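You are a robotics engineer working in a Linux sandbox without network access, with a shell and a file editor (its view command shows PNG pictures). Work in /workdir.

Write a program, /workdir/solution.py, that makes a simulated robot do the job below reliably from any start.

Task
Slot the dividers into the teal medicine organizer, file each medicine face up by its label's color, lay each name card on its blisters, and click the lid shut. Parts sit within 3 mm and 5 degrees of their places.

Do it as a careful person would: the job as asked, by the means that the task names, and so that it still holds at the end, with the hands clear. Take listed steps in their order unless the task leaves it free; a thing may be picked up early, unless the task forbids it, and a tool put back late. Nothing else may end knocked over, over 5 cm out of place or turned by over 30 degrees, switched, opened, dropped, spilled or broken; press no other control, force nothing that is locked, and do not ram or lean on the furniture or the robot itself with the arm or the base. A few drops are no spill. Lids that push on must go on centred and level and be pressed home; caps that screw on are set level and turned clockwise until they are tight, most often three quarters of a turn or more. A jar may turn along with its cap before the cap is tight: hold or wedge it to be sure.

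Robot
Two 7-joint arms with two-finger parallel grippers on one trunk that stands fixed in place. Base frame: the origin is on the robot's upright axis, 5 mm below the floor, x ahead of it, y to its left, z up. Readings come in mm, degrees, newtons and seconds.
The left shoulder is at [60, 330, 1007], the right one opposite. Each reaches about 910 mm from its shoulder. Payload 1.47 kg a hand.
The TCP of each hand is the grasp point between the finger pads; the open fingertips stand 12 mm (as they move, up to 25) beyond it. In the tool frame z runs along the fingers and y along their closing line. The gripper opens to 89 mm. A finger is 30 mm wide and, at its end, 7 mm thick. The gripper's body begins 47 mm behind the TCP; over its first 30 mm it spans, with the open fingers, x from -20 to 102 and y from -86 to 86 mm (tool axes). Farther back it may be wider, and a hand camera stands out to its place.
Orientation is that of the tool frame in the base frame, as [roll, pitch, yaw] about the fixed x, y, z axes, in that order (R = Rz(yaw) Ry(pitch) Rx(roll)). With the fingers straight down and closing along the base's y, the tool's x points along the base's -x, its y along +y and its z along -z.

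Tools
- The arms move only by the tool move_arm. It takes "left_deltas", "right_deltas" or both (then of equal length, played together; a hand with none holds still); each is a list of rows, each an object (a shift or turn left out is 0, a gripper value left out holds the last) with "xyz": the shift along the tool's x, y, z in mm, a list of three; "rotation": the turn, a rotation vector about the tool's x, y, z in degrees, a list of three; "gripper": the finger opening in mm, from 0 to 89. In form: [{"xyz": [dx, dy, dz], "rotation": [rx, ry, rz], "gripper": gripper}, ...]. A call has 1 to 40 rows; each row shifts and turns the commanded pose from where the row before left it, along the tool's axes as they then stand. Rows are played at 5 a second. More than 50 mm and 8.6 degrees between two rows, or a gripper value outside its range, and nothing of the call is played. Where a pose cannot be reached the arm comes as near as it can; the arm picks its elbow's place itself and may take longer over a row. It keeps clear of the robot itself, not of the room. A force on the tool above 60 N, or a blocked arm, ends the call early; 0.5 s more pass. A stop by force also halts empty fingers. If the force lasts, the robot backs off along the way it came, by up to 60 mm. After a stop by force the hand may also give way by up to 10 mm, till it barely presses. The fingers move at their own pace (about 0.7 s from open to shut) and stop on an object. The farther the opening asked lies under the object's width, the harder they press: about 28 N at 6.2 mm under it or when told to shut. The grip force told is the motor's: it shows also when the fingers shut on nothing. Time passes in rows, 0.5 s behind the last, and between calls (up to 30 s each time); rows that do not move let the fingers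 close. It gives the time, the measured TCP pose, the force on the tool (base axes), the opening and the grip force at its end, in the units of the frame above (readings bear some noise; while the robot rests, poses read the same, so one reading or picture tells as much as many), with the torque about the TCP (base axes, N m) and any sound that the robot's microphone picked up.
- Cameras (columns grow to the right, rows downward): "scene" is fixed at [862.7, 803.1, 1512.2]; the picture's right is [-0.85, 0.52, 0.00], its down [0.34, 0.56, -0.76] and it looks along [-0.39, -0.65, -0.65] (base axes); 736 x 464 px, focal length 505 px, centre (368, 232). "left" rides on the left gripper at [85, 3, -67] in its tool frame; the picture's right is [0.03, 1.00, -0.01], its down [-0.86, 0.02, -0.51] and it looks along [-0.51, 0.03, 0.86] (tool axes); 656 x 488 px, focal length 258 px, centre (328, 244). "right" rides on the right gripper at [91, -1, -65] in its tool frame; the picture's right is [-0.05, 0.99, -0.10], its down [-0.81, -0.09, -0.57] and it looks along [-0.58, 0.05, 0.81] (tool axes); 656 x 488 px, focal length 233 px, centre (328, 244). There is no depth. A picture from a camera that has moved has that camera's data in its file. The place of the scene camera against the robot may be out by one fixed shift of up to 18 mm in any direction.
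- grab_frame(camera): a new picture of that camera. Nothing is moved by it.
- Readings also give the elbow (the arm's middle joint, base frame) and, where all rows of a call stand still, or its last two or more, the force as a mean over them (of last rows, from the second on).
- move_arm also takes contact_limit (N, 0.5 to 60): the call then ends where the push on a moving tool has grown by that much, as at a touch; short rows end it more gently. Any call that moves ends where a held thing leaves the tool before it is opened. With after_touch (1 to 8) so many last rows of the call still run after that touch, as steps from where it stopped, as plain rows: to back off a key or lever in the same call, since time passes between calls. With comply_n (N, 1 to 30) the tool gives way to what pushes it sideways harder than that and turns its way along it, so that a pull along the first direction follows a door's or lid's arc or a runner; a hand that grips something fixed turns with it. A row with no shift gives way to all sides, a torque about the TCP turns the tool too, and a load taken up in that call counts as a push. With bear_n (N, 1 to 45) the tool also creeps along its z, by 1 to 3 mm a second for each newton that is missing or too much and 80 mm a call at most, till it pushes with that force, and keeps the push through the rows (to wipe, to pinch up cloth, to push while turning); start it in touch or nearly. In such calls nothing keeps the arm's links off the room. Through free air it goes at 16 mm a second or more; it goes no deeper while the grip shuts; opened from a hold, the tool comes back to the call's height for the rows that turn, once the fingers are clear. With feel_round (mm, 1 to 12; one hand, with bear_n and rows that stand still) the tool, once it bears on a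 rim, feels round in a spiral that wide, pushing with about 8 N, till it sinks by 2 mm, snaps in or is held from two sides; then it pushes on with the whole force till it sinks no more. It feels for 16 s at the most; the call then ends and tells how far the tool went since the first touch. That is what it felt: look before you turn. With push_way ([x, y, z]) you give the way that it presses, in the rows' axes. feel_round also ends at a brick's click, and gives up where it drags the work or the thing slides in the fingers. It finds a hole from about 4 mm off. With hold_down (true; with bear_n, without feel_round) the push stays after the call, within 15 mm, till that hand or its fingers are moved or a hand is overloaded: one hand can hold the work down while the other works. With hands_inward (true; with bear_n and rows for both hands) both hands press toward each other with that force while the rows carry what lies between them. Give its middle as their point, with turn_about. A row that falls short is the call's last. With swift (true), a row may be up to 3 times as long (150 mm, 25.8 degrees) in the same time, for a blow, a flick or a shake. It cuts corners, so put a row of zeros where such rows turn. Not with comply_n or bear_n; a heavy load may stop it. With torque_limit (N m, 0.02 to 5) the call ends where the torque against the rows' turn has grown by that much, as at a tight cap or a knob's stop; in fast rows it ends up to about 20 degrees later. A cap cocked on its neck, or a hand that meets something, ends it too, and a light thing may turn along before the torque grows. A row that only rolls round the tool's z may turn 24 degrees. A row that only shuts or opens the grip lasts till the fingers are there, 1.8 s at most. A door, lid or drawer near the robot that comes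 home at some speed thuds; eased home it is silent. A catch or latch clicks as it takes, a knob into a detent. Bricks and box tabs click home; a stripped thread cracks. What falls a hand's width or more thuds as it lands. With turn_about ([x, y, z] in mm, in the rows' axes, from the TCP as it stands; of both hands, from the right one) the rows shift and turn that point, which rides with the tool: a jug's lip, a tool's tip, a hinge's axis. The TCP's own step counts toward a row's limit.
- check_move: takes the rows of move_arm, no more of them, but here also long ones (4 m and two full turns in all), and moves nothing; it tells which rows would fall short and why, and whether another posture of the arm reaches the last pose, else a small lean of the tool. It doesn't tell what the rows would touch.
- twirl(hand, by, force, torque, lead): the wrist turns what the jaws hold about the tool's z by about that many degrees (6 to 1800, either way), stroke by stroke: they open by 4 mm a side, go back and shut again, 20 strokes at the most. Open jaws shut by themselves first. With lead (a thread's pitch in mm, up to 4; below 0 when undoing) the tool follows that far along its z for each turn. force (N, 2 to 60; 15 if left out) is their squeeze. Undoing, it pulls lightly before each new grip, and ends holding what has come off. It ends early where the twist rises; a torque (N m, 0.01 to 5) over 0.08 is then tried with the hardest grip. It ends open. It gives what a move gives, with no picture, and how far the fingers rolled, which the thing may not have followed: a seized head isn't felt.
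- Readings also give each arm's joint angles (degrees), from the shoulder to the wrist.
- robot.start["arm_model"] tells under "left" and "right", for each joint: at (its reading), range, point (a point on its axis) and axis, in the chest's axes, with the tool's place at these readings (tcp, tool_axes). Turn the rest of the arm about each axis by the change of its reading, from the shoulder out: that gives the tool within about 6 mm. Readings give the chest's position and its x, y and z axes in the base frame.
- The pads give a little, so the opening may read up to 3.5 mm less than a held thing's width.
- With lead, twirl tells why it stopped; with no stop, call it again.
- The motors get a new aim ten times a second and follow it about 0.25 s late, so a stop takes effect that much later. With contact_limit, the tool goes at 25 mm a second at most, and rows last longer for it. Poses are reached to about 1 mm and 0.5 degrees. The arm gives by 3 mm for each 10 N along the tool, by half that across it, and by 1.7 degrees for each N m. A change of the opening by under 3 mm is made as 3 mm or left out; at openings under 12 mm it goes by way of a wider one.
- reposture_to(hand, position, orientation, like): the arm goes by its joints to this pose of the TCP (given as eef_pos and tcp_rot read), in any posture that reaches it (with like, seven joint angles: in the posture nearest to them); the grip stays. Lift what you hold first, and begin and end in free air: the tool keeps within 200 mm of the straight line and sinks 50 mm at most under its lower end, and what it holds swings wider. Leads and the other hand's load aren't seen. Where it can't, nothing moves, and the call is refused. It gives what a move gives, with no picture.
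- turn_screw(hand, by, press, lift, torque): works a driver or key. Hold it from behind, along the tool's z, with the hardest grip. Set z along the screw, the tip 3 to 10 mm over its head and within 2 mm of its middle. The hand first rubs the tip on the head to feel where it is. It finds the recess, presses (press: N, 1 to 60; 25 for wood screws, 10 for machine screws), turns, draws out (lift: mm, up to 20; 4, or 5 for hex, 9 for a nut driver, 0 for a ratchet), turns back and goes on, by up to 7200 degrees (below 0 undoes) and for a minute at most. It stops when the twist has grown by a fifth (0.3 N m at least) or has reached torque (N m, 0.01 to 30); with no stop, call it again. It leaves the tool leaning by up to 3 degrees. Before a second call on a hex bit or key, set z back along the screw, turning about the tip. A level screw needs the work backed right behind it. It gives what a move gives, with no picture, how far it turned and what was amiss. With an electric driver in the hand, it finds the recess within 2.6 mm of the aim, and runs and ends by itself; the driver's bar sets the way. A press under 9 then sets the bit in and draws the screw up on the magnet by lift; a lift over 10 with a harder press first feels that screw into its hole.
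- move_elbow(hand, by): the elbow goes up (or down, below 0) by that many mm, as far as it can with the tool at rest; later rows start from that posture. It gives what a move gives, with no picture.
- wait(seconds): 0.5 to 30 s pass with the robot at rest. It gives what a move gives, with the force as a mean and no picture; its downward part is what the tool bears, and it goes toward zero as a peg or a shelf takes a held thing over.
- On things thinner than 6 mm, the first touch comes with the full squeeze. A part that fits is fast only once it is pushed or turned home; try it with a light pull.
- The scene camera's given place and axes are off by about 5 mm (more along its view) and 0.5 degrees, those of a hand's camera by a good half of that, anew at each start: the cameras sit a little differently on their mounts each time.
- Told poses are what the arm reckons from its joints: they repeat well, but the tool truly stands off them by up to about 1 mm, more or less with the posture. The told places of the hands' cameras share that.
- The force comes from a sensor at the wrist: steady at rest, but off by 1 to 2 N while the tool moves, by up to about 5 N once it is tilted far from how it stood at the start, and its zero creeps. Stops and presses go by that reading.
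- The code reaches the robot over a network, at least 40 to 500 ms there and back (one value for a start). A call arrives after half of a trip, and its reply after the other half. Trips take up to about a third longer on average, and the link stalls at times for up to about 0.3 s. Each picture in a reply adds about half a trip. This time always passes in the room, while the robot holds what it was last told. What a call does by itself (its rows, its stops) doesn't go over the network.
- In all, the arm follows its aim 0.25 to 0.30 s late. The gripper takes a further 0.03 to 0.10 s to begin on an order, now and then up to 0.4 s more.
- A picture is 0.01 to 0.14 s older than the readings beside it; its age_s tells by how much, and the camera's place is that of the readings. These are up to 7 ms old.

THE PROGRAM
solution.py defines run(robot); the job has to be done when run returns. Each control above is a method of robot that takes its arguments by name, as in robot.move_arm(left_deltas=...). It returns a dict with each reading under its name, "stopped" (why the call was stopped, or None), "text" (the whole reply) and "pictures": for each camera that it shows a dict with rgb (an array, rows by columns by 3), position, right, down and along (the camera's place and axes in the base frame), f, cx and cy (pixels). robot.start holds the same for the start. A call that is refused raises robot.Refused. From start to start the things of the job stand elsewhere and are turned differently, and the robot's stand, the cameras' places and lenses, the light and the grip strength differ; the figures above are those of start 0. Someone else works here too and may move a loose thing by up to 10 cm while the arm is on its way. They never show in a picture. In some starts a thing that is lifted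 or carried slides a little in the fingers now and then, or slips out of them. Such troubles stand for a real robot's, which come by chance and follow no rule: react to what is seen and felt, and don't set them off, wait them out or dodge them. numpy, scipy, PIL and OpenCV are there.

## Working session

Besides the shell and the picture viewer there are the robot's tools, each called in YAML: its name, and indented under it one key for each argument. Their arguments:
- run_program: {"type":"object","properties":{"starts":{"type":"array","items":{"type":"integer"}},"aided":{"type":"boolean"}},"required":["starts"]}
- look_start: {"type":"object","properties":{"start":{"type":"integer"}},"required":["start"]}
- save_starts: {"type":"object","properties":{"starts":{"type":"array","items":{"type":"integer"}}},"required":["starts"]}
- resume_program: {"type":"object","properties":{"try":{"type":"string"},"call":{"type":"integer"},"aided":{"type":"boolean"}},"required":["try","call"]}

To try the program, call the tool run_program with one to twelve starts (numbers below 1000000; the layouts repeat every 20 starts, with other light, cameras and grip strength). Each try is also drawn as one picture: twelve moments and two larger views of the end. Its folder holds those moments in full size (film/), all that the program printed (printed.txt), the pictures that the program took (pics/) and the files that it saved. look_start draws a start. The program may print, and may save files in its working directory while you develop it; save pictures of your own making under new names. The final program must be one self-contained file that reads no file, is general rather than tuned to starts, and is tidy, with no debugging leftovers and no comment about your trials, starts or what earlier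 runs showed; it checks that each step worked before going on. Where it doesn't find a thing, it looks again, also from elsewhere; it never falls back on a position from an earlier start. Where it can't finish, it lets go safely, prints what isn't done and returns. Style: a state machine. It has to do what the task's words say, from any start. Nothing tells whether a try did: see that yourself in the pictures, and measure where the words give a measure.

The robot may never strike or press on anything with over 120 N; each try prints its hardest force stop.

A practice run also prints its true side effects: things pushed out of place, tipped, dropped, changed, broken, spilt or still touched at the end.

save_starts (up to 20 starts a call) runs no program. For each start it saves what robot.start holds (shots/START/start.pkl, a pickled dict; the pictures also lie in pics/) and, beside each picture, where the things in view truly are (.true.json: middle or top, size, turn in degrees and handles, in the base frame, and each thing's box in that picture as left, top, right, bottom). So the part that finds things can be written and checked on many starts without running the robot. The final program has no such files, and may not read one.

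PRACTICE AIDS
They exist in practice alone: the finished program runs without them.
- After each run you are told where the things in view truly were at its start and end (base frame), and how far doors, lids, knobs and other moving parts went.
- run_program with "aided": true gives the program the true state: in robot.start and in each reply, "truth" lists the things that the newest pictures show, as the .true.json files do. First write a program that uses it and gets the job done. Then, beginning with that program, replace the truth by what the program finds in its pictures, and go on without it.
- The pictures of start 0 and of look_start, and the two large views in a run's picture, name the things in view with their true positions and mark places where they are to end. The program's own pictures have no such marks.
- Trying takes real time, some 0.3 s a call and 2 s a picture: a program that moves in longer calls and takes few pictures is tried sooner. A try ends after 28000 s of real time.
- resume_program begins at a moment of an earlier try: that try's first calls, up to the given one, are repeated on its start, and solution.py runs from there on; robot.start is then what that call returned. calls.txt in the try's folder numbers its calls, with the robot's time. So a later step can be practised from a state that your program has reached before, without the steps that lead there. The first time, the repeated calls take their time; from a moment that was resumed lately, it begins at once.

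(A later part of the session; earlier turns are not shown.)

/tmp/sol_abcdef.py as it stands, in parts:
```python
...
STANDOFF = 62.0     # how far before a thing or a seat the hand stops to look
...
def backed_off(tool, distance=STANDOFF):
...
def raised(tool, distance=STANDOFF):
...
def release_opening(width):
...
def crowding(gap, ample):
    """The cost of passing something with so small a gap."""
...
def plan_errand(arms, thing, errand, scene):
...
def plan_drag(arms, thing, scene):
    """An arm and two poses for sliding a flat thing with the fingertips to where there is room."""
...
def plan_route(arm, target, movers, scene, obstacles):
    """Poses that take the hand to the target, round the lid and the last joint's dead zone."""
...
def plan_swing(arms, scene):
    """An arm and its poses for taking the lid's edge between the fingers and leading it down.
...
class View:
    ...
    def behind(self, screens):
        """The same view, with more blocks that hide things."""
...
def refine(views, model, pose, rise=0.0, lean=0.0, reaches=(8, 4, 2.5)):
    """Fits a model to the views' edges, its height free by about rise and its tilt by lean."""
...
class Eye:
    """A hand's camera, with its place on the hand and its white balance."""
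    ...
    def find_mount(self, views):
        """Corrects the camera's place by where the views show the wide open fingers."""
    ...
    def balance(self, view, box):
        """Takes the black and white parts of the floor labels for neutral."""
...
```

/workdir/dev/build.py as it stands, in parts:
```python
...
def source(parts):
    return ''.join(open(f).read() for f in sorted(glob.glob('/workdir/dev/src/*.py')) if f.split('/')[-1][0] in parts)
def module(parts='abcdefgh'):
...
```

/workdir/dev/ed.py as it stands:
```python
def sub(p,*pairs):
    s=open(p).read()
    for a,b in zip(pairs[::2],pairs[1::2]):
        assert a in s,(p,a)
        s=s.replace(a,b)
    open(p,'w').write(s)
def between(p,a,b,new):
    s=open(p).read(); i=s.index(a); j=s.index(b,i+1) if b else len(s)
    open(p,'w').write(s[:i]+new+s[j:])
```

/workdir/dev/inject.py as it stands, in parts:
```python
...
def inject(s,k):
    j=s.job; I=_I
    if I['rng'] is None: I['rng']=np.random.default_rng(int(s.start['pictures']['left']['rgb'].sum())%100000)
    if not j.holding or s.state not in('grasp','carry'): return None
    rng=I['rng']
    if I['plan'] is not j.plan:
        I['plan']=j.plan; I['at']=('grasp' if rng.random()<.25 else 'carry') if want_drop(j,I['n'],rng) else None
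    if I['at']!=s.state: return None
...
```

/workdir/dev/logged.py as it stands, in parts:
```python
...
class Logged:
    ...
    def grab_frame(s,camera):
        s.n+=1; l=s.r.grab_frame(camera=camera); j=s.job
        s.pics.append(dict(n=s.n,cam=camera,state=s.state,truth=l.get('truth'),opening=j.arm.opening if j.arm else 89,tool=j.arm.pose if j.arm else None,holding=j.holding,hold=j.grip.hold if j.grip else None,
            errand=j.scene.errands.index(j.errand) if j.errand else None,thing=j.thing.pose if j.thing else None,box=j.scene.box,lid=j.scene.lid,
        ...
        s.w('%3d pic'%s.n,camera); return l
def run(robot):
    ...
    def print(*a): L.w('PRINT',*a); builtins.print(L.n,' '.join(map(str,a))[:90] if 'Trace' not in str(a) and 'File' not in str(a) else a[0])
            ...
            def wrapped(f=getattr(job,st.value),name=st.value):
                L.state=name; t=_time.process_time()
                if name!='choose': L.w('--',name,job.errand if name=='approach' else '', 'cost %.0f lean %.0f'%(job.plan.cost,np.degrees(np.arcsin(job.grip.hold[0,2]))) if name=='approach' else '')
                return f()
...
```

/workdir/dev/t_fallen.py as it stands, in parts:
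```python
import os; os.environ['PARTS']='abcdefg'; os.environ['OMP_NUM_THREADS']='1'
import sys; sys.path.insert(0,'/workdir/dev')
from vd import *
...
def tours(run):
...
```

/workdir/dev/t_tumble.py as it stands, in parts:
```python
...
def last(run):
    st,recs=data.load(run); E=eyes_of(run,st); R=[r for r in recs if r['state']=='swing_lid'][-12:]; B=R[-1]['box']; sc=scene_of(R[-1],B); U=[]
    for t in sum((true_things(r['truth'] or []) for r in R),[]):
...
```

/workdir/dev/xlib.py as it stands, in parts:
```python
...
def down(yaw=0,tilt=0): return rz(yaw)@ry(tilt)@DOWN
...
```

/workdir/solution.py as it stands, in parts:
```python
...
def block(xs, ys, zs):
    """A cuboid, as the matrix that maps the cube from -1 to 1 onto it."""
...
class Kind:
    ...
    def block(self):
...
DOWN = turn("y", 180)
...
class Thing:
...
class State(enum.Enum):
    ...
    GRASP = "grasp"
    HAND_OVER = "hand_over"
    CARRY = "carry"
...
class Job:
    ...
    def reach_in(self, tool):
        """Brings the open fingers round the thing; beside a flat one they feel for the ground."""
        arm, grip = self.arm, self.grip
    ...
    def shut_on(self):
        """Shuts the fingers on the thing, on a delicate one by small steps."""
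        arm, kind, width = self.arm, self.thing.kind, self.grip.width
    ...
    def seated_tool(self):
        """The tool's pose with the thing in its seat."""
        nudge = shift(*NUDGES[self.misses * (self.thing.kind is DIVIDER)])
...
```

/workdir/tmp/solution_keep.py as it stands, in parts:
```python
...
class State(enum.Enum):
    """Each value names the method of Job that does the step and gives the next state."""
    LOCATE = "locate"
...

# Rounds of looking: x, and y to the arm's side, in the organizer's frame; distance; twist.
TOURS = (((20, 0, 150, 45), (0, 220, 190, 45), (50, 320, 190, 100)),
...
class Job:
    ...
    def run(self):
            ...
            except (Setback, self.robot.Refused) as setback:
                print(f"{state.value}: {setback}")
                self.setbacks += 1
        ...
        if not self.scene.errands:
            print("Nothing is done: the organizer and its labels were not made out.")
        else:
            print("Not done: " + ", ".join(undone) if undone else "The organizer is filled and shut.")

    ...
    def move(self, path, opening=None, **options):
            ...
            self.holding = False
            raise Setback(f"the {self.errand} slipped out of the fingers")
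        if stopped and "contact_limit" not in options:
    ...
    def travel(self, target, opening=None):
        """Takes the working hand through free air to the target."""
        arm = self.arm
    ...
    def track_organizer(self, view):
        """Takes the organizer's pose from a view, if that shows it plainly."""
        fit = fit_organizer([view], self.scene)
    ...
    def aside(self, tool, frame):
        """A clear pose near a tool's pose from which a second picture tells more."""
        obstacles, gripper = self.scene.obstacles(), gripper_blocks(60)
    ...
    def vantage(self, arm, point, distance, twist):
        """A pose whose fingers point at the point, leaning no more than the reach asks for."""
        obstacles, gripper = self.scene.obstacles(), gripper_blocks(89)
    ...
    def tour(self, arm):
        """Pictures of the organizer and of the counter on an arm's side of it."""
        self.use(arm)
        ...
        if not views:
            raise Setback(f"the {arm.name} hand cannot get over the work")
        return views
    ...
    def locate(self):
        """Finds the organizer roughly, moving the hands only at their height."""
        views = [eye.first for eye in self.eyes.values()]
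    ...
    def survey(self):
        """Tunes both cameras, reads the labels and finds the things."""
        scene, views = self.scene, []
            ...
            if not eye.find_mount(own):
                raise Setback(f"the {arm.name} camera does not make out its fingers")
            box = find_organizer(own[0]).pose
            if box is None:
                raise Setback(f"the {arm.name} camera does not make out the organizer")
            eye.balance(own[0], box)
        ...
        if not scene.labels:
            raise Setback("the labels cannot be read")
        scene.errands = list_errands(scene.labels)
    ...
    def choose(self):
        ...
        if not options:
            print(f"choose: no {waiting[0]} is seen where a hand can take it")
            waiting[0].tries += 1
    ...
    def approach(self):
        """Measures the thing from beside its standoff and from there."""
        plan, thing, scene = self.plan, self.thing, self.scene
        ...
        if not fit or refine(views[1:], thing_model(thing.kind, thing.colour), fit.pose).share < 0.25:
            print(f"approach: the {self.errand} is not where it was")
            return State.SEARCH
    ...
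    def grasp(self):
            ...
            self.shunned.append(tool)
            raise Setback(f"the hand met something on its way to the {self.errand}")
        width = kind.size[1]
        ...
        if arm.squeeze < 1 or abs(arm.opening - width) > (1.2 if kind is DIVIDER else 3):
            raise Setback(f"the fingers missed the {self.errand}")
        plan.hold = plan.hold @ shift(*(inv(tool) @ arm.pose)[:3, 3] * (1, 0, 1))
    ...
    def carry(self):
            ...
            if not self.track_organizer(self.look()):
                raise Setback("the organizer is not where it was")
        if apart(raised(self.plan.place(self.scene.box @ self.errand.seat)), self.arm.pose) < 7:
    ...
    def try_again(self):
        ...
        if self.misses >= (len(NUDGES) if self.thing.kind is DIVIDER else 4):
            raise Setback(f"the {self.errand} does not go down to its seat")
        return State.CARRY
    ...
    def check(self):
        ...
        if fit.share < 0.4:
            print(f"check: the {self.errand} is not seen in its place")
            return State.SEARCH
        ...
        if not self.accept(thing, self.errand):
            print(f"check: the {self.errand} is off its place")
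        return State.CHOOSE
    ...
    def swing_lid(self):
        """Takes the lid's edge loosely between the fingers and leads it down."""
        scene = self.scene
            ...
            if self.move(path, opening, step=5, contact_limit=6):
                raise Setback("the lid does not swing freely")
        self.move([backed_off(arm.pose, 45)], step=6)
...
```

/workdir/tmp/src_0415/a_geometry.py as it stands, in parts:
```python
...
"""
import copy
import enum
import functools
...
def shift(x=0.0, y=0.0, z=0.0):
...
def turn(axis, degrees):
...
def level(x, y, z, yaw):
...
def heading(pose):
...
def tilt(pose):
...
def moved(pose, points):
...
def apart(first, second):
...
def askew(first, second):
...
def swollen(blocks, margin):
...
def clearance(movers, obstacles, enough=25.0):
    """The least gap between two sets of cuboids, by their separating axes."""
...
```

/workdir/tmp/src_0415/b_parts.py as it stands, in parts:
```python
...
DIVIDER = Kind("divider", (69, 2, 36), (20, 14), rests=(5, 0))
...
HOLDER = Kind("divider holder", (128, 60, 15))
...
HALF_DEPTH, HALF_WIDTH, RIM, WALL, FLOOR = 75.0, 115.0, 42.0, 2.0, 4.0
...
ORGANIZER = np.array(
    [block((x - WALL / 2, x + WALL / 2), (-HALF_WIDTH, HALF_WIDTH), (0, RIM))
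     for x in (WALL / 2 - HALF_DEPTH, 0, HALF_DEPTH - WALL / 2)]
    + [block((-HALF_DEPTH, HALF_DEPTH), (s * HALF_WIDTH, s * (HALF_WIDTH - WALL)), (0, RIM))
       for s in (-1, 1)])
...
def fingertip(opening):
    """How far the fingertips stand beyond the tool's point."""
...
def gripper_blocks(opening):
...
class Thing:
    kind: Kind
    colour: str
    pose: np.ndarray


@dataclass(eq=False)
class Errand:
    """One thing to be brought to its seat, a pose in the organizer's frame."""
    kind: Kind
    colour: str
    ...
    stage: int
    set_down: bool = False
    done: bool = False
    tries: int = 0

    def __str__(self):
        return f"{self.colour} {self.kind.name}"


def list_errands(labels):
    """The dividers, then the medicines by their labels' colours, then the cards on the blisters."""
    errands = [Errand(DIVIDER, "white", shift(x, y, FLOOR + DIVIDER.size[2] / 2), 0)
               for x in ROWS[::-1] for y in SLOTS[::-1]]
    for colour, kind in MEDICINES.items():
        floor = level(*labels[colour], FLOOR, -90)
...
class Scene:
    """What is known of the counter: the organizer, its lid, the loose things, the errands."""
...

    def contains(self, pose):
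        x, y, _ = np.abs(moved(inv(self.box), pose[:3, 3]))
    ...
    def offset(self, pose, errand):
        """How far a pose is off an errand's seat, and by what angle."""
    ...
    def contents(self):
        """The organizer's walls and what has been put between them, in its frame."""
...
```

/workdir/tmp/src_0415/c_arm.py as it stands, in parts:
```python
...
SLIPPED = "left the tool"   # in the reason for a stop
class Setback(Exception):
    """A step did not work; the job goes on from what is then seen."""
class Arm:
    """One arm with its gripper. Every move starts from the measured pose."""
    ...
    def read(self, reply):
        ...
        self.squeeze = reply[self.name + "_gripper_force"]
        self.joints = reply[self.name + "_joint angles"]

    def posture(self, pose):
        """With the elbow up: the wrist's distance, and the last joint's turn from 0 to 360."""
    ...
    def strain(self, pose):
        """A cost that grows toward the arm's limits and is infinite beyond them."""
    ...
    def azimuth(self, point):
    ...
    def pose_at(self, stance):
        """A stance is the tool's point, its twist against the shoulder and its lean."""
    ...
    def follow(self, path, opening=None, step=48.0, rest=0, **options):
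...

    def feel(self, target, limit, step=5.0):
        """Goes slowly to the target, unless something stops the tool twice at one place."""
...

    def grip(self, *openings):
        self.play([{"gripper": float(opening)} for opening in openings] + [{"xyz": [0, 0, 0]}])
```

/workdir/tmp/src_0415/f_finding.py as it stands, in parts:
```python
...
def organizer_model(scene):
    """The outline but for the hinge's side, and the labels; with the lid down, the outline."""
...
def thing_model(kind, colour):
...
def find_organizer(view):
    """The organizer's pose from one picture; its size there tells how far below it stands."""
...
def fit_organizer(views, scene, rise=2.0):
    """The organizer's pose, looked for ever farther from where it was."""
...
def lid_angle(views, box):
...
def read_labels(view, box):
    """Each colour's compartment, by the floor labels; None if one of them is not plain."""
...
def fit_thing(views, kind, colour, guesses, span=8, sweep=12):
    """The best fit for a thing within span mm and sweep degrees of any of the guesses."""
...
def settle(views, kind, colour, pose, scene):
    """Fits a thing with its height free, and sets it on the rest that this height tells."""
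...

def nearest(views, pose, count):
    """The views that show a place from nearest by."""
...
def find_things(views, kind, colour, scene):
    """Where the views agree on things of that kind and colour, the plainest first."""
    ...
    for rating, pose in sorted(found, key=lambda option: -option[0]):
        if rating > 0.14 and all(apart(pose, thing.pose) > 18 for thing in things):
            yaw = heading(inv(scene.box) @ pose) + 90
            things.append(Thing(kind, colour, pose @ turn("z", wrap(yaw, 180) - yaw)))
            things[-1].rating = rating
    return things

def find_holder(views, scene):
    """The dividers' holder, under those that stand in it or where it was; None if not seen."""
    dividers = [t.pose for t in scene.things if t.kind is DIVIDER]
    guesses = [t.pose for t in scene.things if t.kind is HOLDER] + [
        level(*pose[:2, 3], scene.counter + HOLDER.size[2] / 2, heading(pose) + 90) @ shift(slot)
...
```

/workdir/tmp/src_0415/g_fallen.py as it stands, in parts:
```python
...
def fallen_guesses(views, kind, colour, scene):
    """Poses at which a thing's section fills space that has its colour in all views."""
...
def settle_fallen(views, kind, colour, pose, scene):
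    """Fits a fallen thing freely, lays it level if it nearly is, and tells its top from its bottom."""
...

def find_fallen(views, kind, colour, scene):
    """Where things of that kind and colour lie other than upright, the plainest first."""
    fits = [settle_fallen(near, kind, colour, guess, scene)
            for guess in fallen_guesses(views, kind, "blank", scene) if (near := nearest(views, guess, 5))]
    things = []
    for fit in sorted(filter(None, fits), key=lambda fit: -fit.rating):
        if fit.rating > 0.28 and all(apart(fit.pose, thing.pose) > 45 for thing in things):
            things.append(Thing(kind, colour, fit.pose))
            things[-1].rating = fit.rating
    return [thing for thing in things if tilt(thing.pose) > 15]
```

```bash
cd /workdir && cat > dev/src/h_job.py <<'EOF'
# --------------------------------------------------------------------------
# The job, as a state machine
# --------------------------------------------------------------------------

class State(enum.Enum):
    """Each value names the method of Job that does the step and gives the next state."""
    LOCATE = "locate"
    SURVEY = "survey"
    SEARCH = "search"
    CHOOSE = "choose"
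    DRAG = "drag"
    APPROACH = "approach"
    GRASP = "grasp"
    HAND_OVER = "hand_over"
    CARRY = "carry"
    PLACE = "place"
    CHECK = "check"
    SWING_LID = "swing_lid"
    LATCH = "latch"
    LET_GO = "let_go"
    RETIRE = "retire"
    END = "end"


# Rounds of looking: x, and y to the arm's side, in the organizer's frame; distance; twist.
TOURS = (((20, 0, 150, 45), (-40, 260, 180, 40), (20, 330, 180, 80),
          (80, 330, 180, 160), (130, 190, 180, 160), (-30, 60, 150, 120)),
         ((0, 30, 150, 80), (-40, 200, 180, 60), (130, 260, 180, 40),
          (20, 330, 180, 120), (90, 190, 180, 160), (-20, 90, 150, 150)),
         ((-20, -20, 150, 110), (-90, 150, 190, 40), (0, 420, 220, 60),
          (120, 330, 200, 120), (-100, 330, 180, 140), (20, 70, 150, 50)))

# Where a divider is tried about its slot, along it and across it.
NUDGES = (0, 0), (0, 0), (2.5, 0), (-2.5, 0), (0, 1.5), (0, -1.5), (5, 0), (-5, 0)


class Job:
    MAX_TRIES = 12      # for one errand
    MAX_LID_TRIES = 10
    MAX_SETBACKS = 25

    def __init__(self, robot):
        self.robot = robot
        self.arms = [Arm(robot, "left"), Arm(robot, "right")]
        self.eyes = {arm: Eye(robot, arm) for arm in self.arms}
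        self.tours = {arm: itertools.cycle(TOURS) for arm in self.arms}
        self.scene = Scene()
        self.arm = self.arms[0]     # the one at work
        self.errand = self.thing = self.plan = None
        self.held = None            # the grip that holds the thing
        self.latched = False
        self.setbacks = self.lid_tries = self.misses = 0

    def run(self):
        state = State.LOCATE
        while state is not State.END:
            try:
                state = getattr(self, state.value)()
            except (Setback, self.robot.Refused) as setback:
                print(f"{state.value}: {setback}")
                self.setbacks += 1
                given_up = self.setbacks > self.MAX_SETBACKS + 2
                state = (State.END if state is State.RETIRE
                         else State.RETIRE if given_up else State.LET_GO)
        undone = [str(e) for e in self.scene.errands if not e.done] + ["lid"] * (not self.latched)
        if not self.scene.errands:
            print("Nothing is done: the organizer and its labels were not made out.")
        elif undone:
            print("Not done: " + ", ".join(undone))
        else:
            print("The organizer is filled and shut.")

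    # ---- moving

    def heed(self, stopped):
        if stopped and SLIPPED in stopped:
            self.held = None
            raise Setback(f"the {self.errand} slipped out of the fingers")
        return stopped

    def move(self, path, opening=None, **options):
        """A move that nothing should stop."""
        if stopped := self.heed(self.arm.follow(path, opening, **options)):
            raise Setback(stopped)

    def feel(self, path, limit, step=5.0):
        """A slow move; tells whether a touch ended it."""
        return bool(self.heed(self.arm.feel(path, limit, step)))

    def route(self, target, opening=None):
        arm = self.arm
        movers = [*gripper_blocks(arm.opening)]
        if opening is not None:
            movers += [*gripper_blocks(opening)]
        if self.held and self.held.arm is arm:
            movers.append(inv(self.held.hold) @ self.thing.kind.block)
        hands = [a.pose @ gripper_blocks(a.opening) for a in self.arms if a is not arm]
        obstacles = np.concatenate([self.scene.obstacles(but=self.held and self.thing), *hands])
        return plan_route(arm, target, np.array(movers), self.scene, obstacles)

    def travel(self, target, opening=None):
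        """Takes the working hand through free air to the target."""
        self.move(self.route(target, opening), opening, rest=1)
        if apart(self.arm.pose, target) > 10:
            raise Setback(f"the {self.arm.name} hand fell short")

    def park(self, arm):
        """Takes a hand out of the way, and there straightens an arm that has wound itself up."""
        self.arm, height = arm, self.scene.counter + 260
        target = arm.pose_at(np.array([*arm.shoulder[:2] + (240, 210 * arm.side), height,
                                       np.clip(arm.stance[3], 60, 300), 0, 0]))
        if apart(arm.pose, target) > 30:
            self.move(self.route(target), rest=1)
        if arm.winding > 45 and arm.pose[2, 3] > height - 35:
            arm.unwind(target)

    def use(self, arm):
        """Sets an arm to work, with the other one parked."""
        for other in sorted(self.arms, key=lambda other: other is not self.arm):
            if other is not arm or (arm.winding > 75 and not self.held):
                self.park(other)
        self.arm = arm

    def withdraw(self):
        if self.arm.pose[2, 3] < self.scene.counter + 230:
            self.arm.feel([backed_off(self.arm.pose, 3), backed_off(self.arm.pose)], 12)

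    # ---- looking

    def look(self):
        view = self.eyes[self.arm].look()
        if self.held:
            load = view.tool @ inv(self.held.hold) @ swollen(self.thing.kind.block, 2)
            return view.behind([load])
        return view

    def track_organizer(self, view):
        """Takes the organizer's pose from a view, if that shows it plainly."""
        fit = fit_organizer([view], self.scene)
        plain = fit.share > 0.5 and fit.count > 80
        if plain:
            self.scene.box = fit.pose
        return plain

    def aside(self, tool):
        """A clear pose near a tool's pose from which a second picture tells more."""
        obstacles, gripper = self.scene.obstacles(), gripper_blocks(60)
        offsets = [(x, y, 25) for x in (-45, 0) for y in (-50, 50)] + [(0, 0, 50)]
        poses = [shift(*moved(turn("z", heading(tool)), offset)) @ tool for offset in offsets]
        return min(poses, key=lambda pose: (
            self.arm.strain(pose) + crowding(clearance(pose @ gripper, obstacles), 15)
            - apart(pose, tool) / 5 + apart(pose, self.arm.pose) / 100))

    def vantage(self, arm, point, distance, twist):
        """A pose whose fingers point at the point, leaning no more than the reach asks for."""
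        obstacles, gripper = self.scene.obstacles(), gripper_blocks(89)
        axis = turn("z", arm.azimuth(point) - 90)[:2, 0]
        for lean, extra in itertools.product(range(0, 50, 5), (0, 40, 80)):
            pose = backed_off(arm.pose_at(np.array([*point, twist, *axis * lean])), distance + extra)
            if arm.strain(pose) < 4 and clearance(pose @ gripper, obstacles) > 15:
                return pose
        return None

    def tour(self, arm):
        """Pictures of the organizer and of the counter on an arm's side of it."""
        self.use(arm)
        views = []
        for x, y, distance, twist in next(self.tours[arm]):
            pose = self.vantage(arm, moved(self.scene.box, (x, y * arm.side, 0)), distance, twist)
            if pose is not None:
                self.travel(pose, 89)
                views.append(self.look())
                if len(views) == 1:
                    self.track_organizer(views[0])
        if not views:
            raise Setback(f"the {arm.name} hand cannot get over the work")
        return views

    def take_stock(self, views, fallen=False):
        """Notes the lid's angle and the things that are still to be filed; tells if all are seen."""
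        scene = self.scene
        scene.lid = lid_angle(views, scene.box)
        views = [view.behind(scene.box @ ORGANIZER) for view in views]
        scene.things = scene.loose(HOLDER)
        wanted = collections.Counter((e.kind, e.colour) for e in scene.errands if not e.done)
        for (kind, colour), count in wanted.items():
            filed = [e for e in scene.errands if e.done and e.kind is kind]
            loose = [thing for thing in find_things(views, kind, colour, scene)
                     if all(scene.offset(thing.pose, e)[0] > 10 for e in filed)][:count]
            if fallen and kind is DIVIDER:
                loose = with_fallen(views, loose, scene)[:count]
            scene.things += loose
            wanted[kind, colour] -= len(loose)
        if holder := find_holder(views, scene):
            scene.things = [thing for thing in scene.things if thing.kind is not HOLDER] + [holder]
        return not wanted.total()

    def accept(self, thing, errand):
        """Ticks an errand off if its thing was set down by hand and sits in its place."""
        distance, angle = self.scene.offset(thing.pose, errand)
        allowance = 1 + 0.15 * max(0, errand.placings - 1)
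        if (errand.set_down and errand.wants(thing)
                and distance < 2.5 * allowance and angle < 4.2 * allowance):
            errand.done = True
            self.scene.things.remove(thing)
            if distance > 3 or angle > 5:
                print(f"The {errand} stays {distance:.1f} mm and {angle:.0f} degrees off its place.")
        return errand.done

    # ---- gripping

    def reach_in(self, grip, tool):
        """Brings the open fingers round the thing; beside a flat one they feel for the ground."""
        arm = grip.arm
        growth = fingertip(grip.width) - fingertip(grip.opening)
        touched = (self.feel([backed_off(tool, STANDOFF - 15), backed_off(tool, 8)], 4)
                   or self.feel([backed_off(tool, -(6 + growth) * grip.flat)], 3, 2 if grip.flat else 4))
        if touched and (inv(tool) @ arm.pose)[2, 3] < -3:
            self.scene.shunned.append(tool)
            raise Setback(f"the hand met something on its way to the {self.errand}")
        if grip.flat:
            self.move([backed_off(arm.pose, growth)], grip.width + 3, rest=1)

    def shut_on(self, grip):
        """Shuts the fingers on the thing, on a delicate one by small steps."""
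        arm, kind, width = grip.arm, self.thing.kind, grip.width
        if kind.gentle:
            for opening in np.arange(width - 0.55, width - 2.5, -0.2):
                arm.grip(opening + 4, opening)
                if arm.squeeze >= kind.gentle:
                    break
        else:
            arm.grip(max(0, width - 2))
        if arm.squeeze < 1 or abs(arm.opening - width) > min(3, 0.6 * width):
            arm.grip(grip.opening)
            self.scene.shunned.append(arm.pose)
            raise Setback(f"the fingers missed the {self.errand}")

    def take(self, grip, pose):
        """Takes the thing, which is at that pose, with a grip."""
        tool = pose @ grip.hold
        self.reach_in(grip, tool)
        self.shut_on(grip)
        error = (inv(tool) @ grip.arm.pose)[:3, 3]
        self.held = replace(grip, hold=grip.hold @ shift(error[0], 0, error[2] * (not grip.flat)))
        self.errand.set_down, self.misses = False, 0

    def open_hand(self):
        self.arm.grip(release_opening(self.held.width))
        self.held = None

    def put_back(self):
        """Sets the thing down where it was taken; should that fail, next time under the hand."""
        grip, thing = self.held, self.thing
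        tool = thing.pose @ grip.hold
        thing.pose = raised(grip.arm.pose, tool[2, 3] - grip.arm.pose[2, 3]) @ inv(grip.hold)
        self.use(grip.arm)
        if norm((tool - grip.arm.pose)[:2, 3]) > 5:
            self.travel(backed_off(tool))
        self.feel([tool], 4)
        self.open_hand()

    def seated_tool(self):
        """The tool's pose with the thing in its seat."""
        nudge = shift(*NUDGES[self.misses * (self.thing.kind is DIVIDER)])
        return self.scene.box @ nudge @ self.plan.seat @ self.held.hold

    def try_again(self):
        self.misses += 1
        if self.misses >= (len(NUDGES) if self.thing.kind is DIVIDER else 4):
            raise Setback(f"the {self.errand} does not go down to its seat")
        return State.CARRY

    # ---- states: finding the things

    def locate(self):
        """Finds the organizer roughly, moving the hands only at their height."""
        views = [eye.first for eye in self.eyes.values()]
        stations = itertools.product(((330, -150), (380, 60), (260, -250)), self.arms)
        while (fit := max(map(find_organizer, views), key=lambda fit: fit.count)).pose is None:
            (ahead, outward), self.arm = next(stations, ((0, 0), self.arm))
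            if not ahead:
                return State.END
            stance, arm = self.arm.stance, self.arm
            station = np.array([*arm.shoulder[:2] + (ahead, outward * arm.side), *stance[2:]])
            arm.follow([arm.pose_at(s) for s in np.linspace(stance, station, 8)[1:]], rest=1)
            views = [self.look()]
            arm.follow([arm.pose_at(s) for s in np.linspace(station, stance, 8)[1:]])
        self.scene.box = fit.pose
        return State.SURVEY

    def survey(self):
        """Tunes both cameras, reads the labels and finds the things."""
        scene, views = self.scene, []
        for arm, eye in self.eyes.items():
            own = self.tour(arm)
            if not eye.find_mount(own):
                raise Setback(f"the {arm.name} camera does not make out its fingers")
            box = find_organizer(own[0]).pose
            if box is None:
                raise Setback(f"the {arm.name} camera does not make out the organizer")
            eye.balance(own[0], box)
            scene.box, scene.labels = box, read_labels(own[0], box) or scene.labels
            self.track_organizer(own[0])
            views += own
        if not scene.labels:
            raise Setback("the labels cannot be read")
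        scene.errands = list_errands(scene.labels)
        return State.CHOOSE if self.take_stock(views) else State.SEARCH

    def search(self):
        """Looks round, from ever more places, till all things are seen that are still loose."""
        views = []
        for _ in TOURS:
            for arm in sorted(self.arms, key=lambda arm: arm is not self.arm):
                views += self.tour(arm)
            if self.take_stock(views, fallen=True):
                break
        return State.CHOOSE

    def choose(self):
        """Picks the next errand of the stage in hand; what lies astray in the organizer is first."""
        scene = self.scene
        for errand in scene.errands:
            any(errand.done or self.accept(thing, errand) for thing in list(scene.things))
        pending = [e for e in scene.errands if not e.done]
        waiting = [e for e in pending if e.stage == pending[0].stage and e.tries < self.MAX_TRIES]
        if not waiting:
            return State.RETIRE if pending else State.SWING_LID
        pairs = [(errand, thing) for errand in waiting[:1 if waiting[0].kind is DIVIDER else None]
                 for thing in scene.things if errand.wants(thing)]
        pairs = [pair for pair in pairs if scene.contains(pair[1].pose)] or pairs
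        options = [(plan, errand, thing) for errand, thing in pairs
                   if (plan := plan_errand(self.arms, thing, errand, scene))]
        if options:
            self.plan, self.errand, self.thing = min(options, key=lambda option: (
                option[0].cost + 20 * (option[0].grips[0].arm is not self.arm) - 200 * option[2].fallen))
            self.errand.tries += 1
            return State.APPROACH
        waiting[0].tries += 3
        for self.errand, self.thing in pairs:
            if self.thing.fallen:
                return State.DRAG
        print(f"choose: no {waiting[0]} is seen where a hand can take it")
        return State.SEARCH

    # ---- states: filing one thing

    def drag(self):
        """Slides a fallen thing with the fingertips to where they can get round it."""
        arm, (start, end) = plan_drag(self.arms, self.thing, self.scene)
        self.use(arm)
        self.travel(raised(start), 0)
        if self.feel([raised(start, 40), raised(start, -8)], 3, step=3):
            self.move([raised(end, arm.pose[2, 3] - end[2, 3])], step=3, bear_n=4)
        self.move([raised(arm.pose)], step=15)
        return State.SEARCH

    def approach(self):
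        """Measures the thing from beside its standoff and from there."""
        grip, thing, scene = self.plan.grips[0], self.thing, self.scene
        self.use(grip.arm)
        expected, views = thing.pose, []
        standoff = backed_off(expected @ grip.hold)
        for pose in self.aside(standoff), standoff:
            self.travel(pose, grip.opening)
            views.append(self.look().behind(scene.obstacles(but=thing, lid=False)))
        fit = (settle_fallen(views, expected, scene) if thing.fallen
               else measure(views, thing, scene))
        if not fit:
            print(f"approach: the {self.errand} is not where it was")
            return State.SEARCH
        thing.pose = fit.pose
        if (self.accept(thing, self.errand)
                or apart(fit.pose, expected) > 7 or askew(fit.pose, expected) > 10):
            return State.CHOOSE
        return State.GRASP

    def grasp(self):
        self.take(self.plan.grips[0], self.thing.pose)
        self.move([backed_off(self.arm.pose, distance) for distance in (5, 15, STANDOFF)], step=25)
        return State.CARRY if self.plan.meeting is None else State.HAND_OVER

    def hand_over(self):
        """Passes the thing to the other hand, which takes it the way that its seat needs."""
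        giver, taker, thing = self.held, self.plan.grips[1], self.thing
        self.travel(self.plan.meeting @ giver.hold)
        pose, self.arm = giver.arm.pose @ inv(giver.hold), taker.arm
        self.travel(backed_off(pose @ taker.hold), taker.opening)
        self.take(taker, pose)
        x, y, z = thing.pose[:3, 3]
        thing.pose = level(x, y, max(z, self.scene.counter + thing.kind.size[2] / 2),
                           heading(self.scene.box @ self.plan.seat))
        self.arm = giver.arm
        self.arm.grip(giver.opening)
        self.move([backed_off(self.arm.pose)], step=12)
        self.use(taker.arm)
        return State.CARRY

    def carry(self):
        """Brings the thing over its seat, and sees from there where the organizer now stands."""
        self.travel(raised(self.seated_tool()))
        if not self.track_organizer(self.look()):
            self.travel(raised(self.seated_tool(), 2 * STANDOFF))
            if not self.track_organizer(self.look()):
                raise Setback("the organizer is not where it was")
        if apart(raised(self.seated_tool()), self.arm.pose) < 7:
            return State.PLACE
        return self.try_again()

    def place(self):
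        """Lowers the thing, and lets go if it is down and the organizer has stayed put."""
        arm, scene, tool = self.arm, self.scene, self.seated_tool()
        self.move([raised(tool, 50)], step=10)
        self.feel([raised(tool, 45), tool], 7 if self.thing.kind is DIVIDER else 4)
        fit = refine([self.look()], organizer_model(scene), scene.box)
        short = arm.pose[2, 3] - tool[2, 3]
        if short > 10 or fit.share < 0.3 or apart(fit.pose, scene.box) > 5:
            self.move([raised(arm.pose, STANDOFF - short)], step=10)
            return self.try_again()
        self.open_hand()
        self.errand.set_down = True
        self.errand.placings += 1
        self.move([raised(arm.pose, height) for height in (4, 12, 26, STANDOFF)], rest=1)
        return State.CHECK

    def check(self):
        """Measures how the thing sits; one that is off its place is taken up again."""
        scene, thing, view = self.scene, self.thing, self.look()
        self.track_organizer(view)
        seat = scene.box @ level(*self.errand.seat[:3, 3], heading(self.plan.seat))
        fit = fit_thing([view.behind(scene.box @ scene.contents())], thing.kind, thing.colour,
                        [seat], span=5, sweep=5)
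        if fit.share < 0.4:
            print(f"check: the {self.errand} is not seen in its place")
            return State.SEARCH
        thing.pose = fit.pose
        if not self.accept(thing, self.errand):
            print(f"check: the {self.errand} is off its place")
        return State.CHOOSE

    # ---- states: the lid, and the end

    def swing_lid(self):
        """Takes the lid's edge loosely between the fingers and leads it down."""
        scene = self.scene
        self.lid_tries += 1
        arm, poses = plan_swing(self.arms, scene)
        self.use(arm)
        self.travel(poses[0], 80)
        self.track_organizer(self.look())
        arm, poses = plan_swing([arm], scene)
        self.travel(poses[0])
        for opening, path in ((80, poses[1:3]), (24, poses[3:4]), (24, poses[4:])):
            if arm.feel(path, 6, opening=opening):
                raise Setback("the lid does not swing freely")
        self.move([backed_off(arm.pose, 45)], step=6)
        scene.lid = 3
        return State.LATCH

    def over_lid(self, x, height):
        """The pose with the shut fingertips so high over the middle line of the shut lid."""
        point = moved(self.scene.box, (x, 0, RIM + 2 + fingertip(0) + height))
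        return self.arm.pose_at(np.array([*point, 70 if self.arm.stance[3] < 180 else 290, 0, 0]))

    def feel_lid(self):
        """How far the lid stands above its shut height; None if it is not over the organizer."""
        self.travel(self.over_lid(-50, 25))
        if self.feel([self.over_lid(-50, -9)], 3, step=2):
            return self.arm.pose[2, 3] - self.over_lid(-50, 0)[2, 3]
        return None

    def latch(self):
        """Presses on the lid over its catch, harder each time, until it clicks and stays down."""
        scene, arm = self.scene, self.arm
        self.lid_tries += 1
        self.travel(self.over_lid(-60, 80), 0)
        scene.lid = 3
        self.track_organizer(self.look())
        gape = self.feel_lid()
        if gape is not None and gape < 12:
            self.move([self.over_lid(x, gape + 5) for x in (-50, -64)], step=10)
            for force in (18, 30, 45, 55):
                arm.follow([self.over_lid(-64, -20)], step=1, contact_limit=force)
                if "click" in arm.reply["text"]:
                    break
            self.move([self.over_lid(-64, 20)], step=10)
            gape = self.feel_lid()
        self.move([self.over_lid(-50, 30), self.over_lid(-60, 80)], rest=1)
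        if gape is None:
            scene.lid = 100
            print("latch: the lid is not down")
            return State.SEARCH if self.lid_tries < self.MAX_LID_TRIES else State.RETIRE
        pressed = scene.box
        self.track_organizer(self.look())
        if gape > 2.7 or apart(pressed, scene.box) > 15:
            raise Setback("the lid has not clicked shut")
        self.latched = True
        return State.RETIRE

    def let_go(self):
        """After a setback: puts a held thing back and draws the hand away."""
        if self.held:
            if self.arm is not self.held.arm:
                self.withdraw()
            self.put_back()
        self.withdraw()
        if self.setbacks > self.MAX_SETBACKS or self.lid_tries >= self.MAX_LID_TRIES:
            return State.RETIRE
        if self.lid_tries:
            return State.LATCH
        return State.SEARCH if self.scene.errands else State.SURVEY

    def retire(self):
        for arm in sorted(self.arms, key=lambda arm: arm is not self.arm):
            self.park(arm)
        return State.END


def run(robot):
    Job(robot).run()
EOF
python3 - <<'EOF'
import sys; sys.path.insert(0,'/workdir/dev')
from ed import *
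S='/workdir/dev/src/'
sub(S+'a_geometry.py','import copy\n','import collections\nimport contextlib\nimport copy\n')
sub(S+'b_parts.py','''    colour: str
    pose: np.ndarray

''','''    colour: str
    pose: np.ndarray

    @property
    def fallen(self):
        return tilt(self.pose) > 15

''','''    set_down: bool = False
    done: bool = False
    tries: int = 0

    def __str__(self):
        return f"{self.colour} {self.kind.name}"
''','''    tries: int = 0
    placings: int = 0
    set_down: bool = False
    done: bool = False

    def __str__(self):
        return f"{self.colour} {self.kind.name}"

    def wants(self, thing):
        return (thing.kind, thing.colour) == (self.kind, self.colour)
''','''    def contains(self, pose):''','''    def loose(self, kind):
        return [thing for thing in self.things if thing.kind is kind]

    def contains(self, pose):''')
between(S+'c_arm.py','    def feel(','    def grip(','''    def feel(self, path, limit, step=5.0, opening=None):
        """Follows a path slowly, till the tool is stopped near its end or twice at one place."""
        for attempt in range(5):
            before = self.pose
            stopped = self.follow(path, opening, step, contact_limit=limit)
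            rest = apart(self.pose, path[-1])
            if (not stopped or SLIPPED in stopped or rest < 4
                    or (attempt and apart(before, self.pose) < 2.5)):
                break
            path = [pose for pose in path if apart(pose, path[-1]) < rest]
            step = min(step, 2.5)
        return stopped

    def unwind(self, pose):
        """Goes to a pose by the joints, if it can, into the plain posture with the elbow up."""
        angles = Rotation.from_matrix(pose[:3, :3]).as_euler("xyz", degrees=True)
        like = -self.side * self.azimuth(pose[:3, 3]), -35, 0, 125, 0, 90, self.posture(pose)[1] - 180
        with contextlib.suppress(self.robot.Refused):
            self.read(self.robot.reposture_to(hand=self.name, position=pose[:3, 3].tolist(),
                                              orientation=angles.tolist(), like=list(map(float, like))))

''')
sub(S+'c_arm.py','''        self.joints = reply[self.name + "_joint angles"]
''','''        self.joints = reply[self.name + "_joint angles"]
        self.winding = max(abs(self.joints[2]), abs(self.joints[4]))
''')
sub(S+'f_finding.py','''            things[-1].rating = rating
''','','''def nearest(views, pose, count):''','''def measure(views, thing, scene):
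    """A thing's fit in close views, if even the last of them shows it about where it was."""
    rough = fit_thing(views, thing.kind, thing.colour, [thing.pose])
    fit = settle(views, thing.kind, thing.colour, rough.pose, scene)
    if fit and refine(views[-1:], thing_model(thing.kind, thing.colour), fit.pose).share > 0.25:
        return fit
    return None


def nearest(views, pose, count):''','''        if rating > 0.14 and all(''','''        plain = rating > (0.38 if kind is DIVIDER else 0.14)
        if plain and all(''','''[t.pose for t in scene.things if t.kind is DIVIDER]''','[thing.pose for thing in scene.loose(DIVIDER)]',
'[t.pose for t in scene.things if t.kind is HOLDER]','[thing.pose for thing in scene.loose(HOLDER)]')
EOF
```

```text
(no output)
```

```bash
cd /workdir && wc -l dev/src/* && grep -n "def feel\|def unwind\|def measure\|def wants\|def loose\|def fallen\|winding\|with_fallen\|things\[-1\]" dev/src/*.py
```

```text
  111 dev/src/a_geometry.py
  168 dev/src/b_parts.py
  127 dev/src/c_arm.py
  276 dev/src/d_planner.py
  297 dev/src/e_views.py
  208 dev/src/f_finding.py
  105 dev/src/g_fallen.py
  521 dev/src/h_job.py
 1813 total
dev/src/b_parts.py:93:    def fallen(self):
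dev/src/b_parts.py:112:    def wants(self, thing):
dev/src/b_parts.py:142:    def loose(self, kind):
dev/src/c_arm.py:34:        self.winding = max(abs(self.joints[2]), abs(self.joints[4]))
dev/src/c_arm.py:103:    def feel(self, path, limit, step=5.0, opening=None):
dev/src/c_arm.py:116:    def unwind(self, pose):
dev/src/f_finding.py:163:def measure(views, thing, scene):
dev/src/g_fallen.py:35:def fallen_guesses(views, kind, colour, scene):
dev/src/g_fallen.py:102:            things[-1].rating = fit.rating
dev/src/h_job.py:86:    def feel(self, path, limit, step=5.0):
dev/src/h_job.py:114:        if arm.winding > 45 and arm.pose[2, 3] > height - 35:
dev/src/h_job.py:120:            if other is not arm or (arm.winding > 75 and not self.held):
dev/src/h_job.py:191:                loose = with_fallen(views, loose, scene)[:count]
dev/src/h_job.py:466:    def feel_lid(self):
```

```bash
cd /workdir && python3 - <<'EOF'
import sys; sys.path.insert(0,'/workdir/dev')
from ed import *
S='/workdir/dev/src/'
sub(S+'h_job.py','settle_fallen(views, expected, scene) if thing.fallen','settle_fallen(views, thing.kind, thing.colour, expected, scene) if thing.fallen')
between(S+'g_fallen.py','def find_fallen(',None,'''def find_fallen(views, kind, colour, scene):
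    """Where things of that kind and colour lie other than upright, the plainest first."""
    fits = [settle_fallen(near, kind, colour, guess, scene)
            for guess in fallen_guesses(views, kind, "blank", scene) if (near := nearest(views, guess, 5))]
    things = []
    for fit in sorted(filter(None, fits), key=lambda fit: -fit.rating):
        if fit.rating > 0.28 and all(apart(fit.pose, thing.pose) > 45 for thing in things):
            things.append(Thing(kind, colour, fit.pose))
    return [thing for thing in things if thing.fallen]


def with_fallen(views, standing, scene):
    """The fallen dividers, and those of the standing ones that are not just their edges."""
    screens = [*scene.box @ scene.contents(), *(t.pose @ swollen(DIVIDER.block, 1) for t in standing)]
    fallen = find_fallen([view.behind(screens) for view in views], DIVIDER, "white", scene)
    plates = np.reshape([thing.pose @ DIVIDER.block for thing in fallen], (-1, 4, 4))
    return fallen + [thing for thing in standing
                     if clearance(thing.pose @ block((-9, 9), (-1, 1), (8, 14)), plates) > 2]


''')
D='/workdir/dev/'
sub(D+'logged.py',"holding=j.holding,hold=j.grip.hold if j.grip else None","holding=bool(j.held),hold=j.held.hold if j.held else j.plan.grips[0].hold if j.plan else None",
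"np.degrees(np.arcsin(job.grip.hold[0,2]))","tilt(job.thing.pose@job.plan.grips[0].hold@DOWN)")
sub(D+'inject.py',"not j.holding","not j.held")
EOF
python3 dev/build.py abcdefgh dev/truth.py dev/logged.py && python3 -m pyflakes solution.py 2>&1 | head
```

```text
1906 lines
python3.13: No module named pyflakes
```

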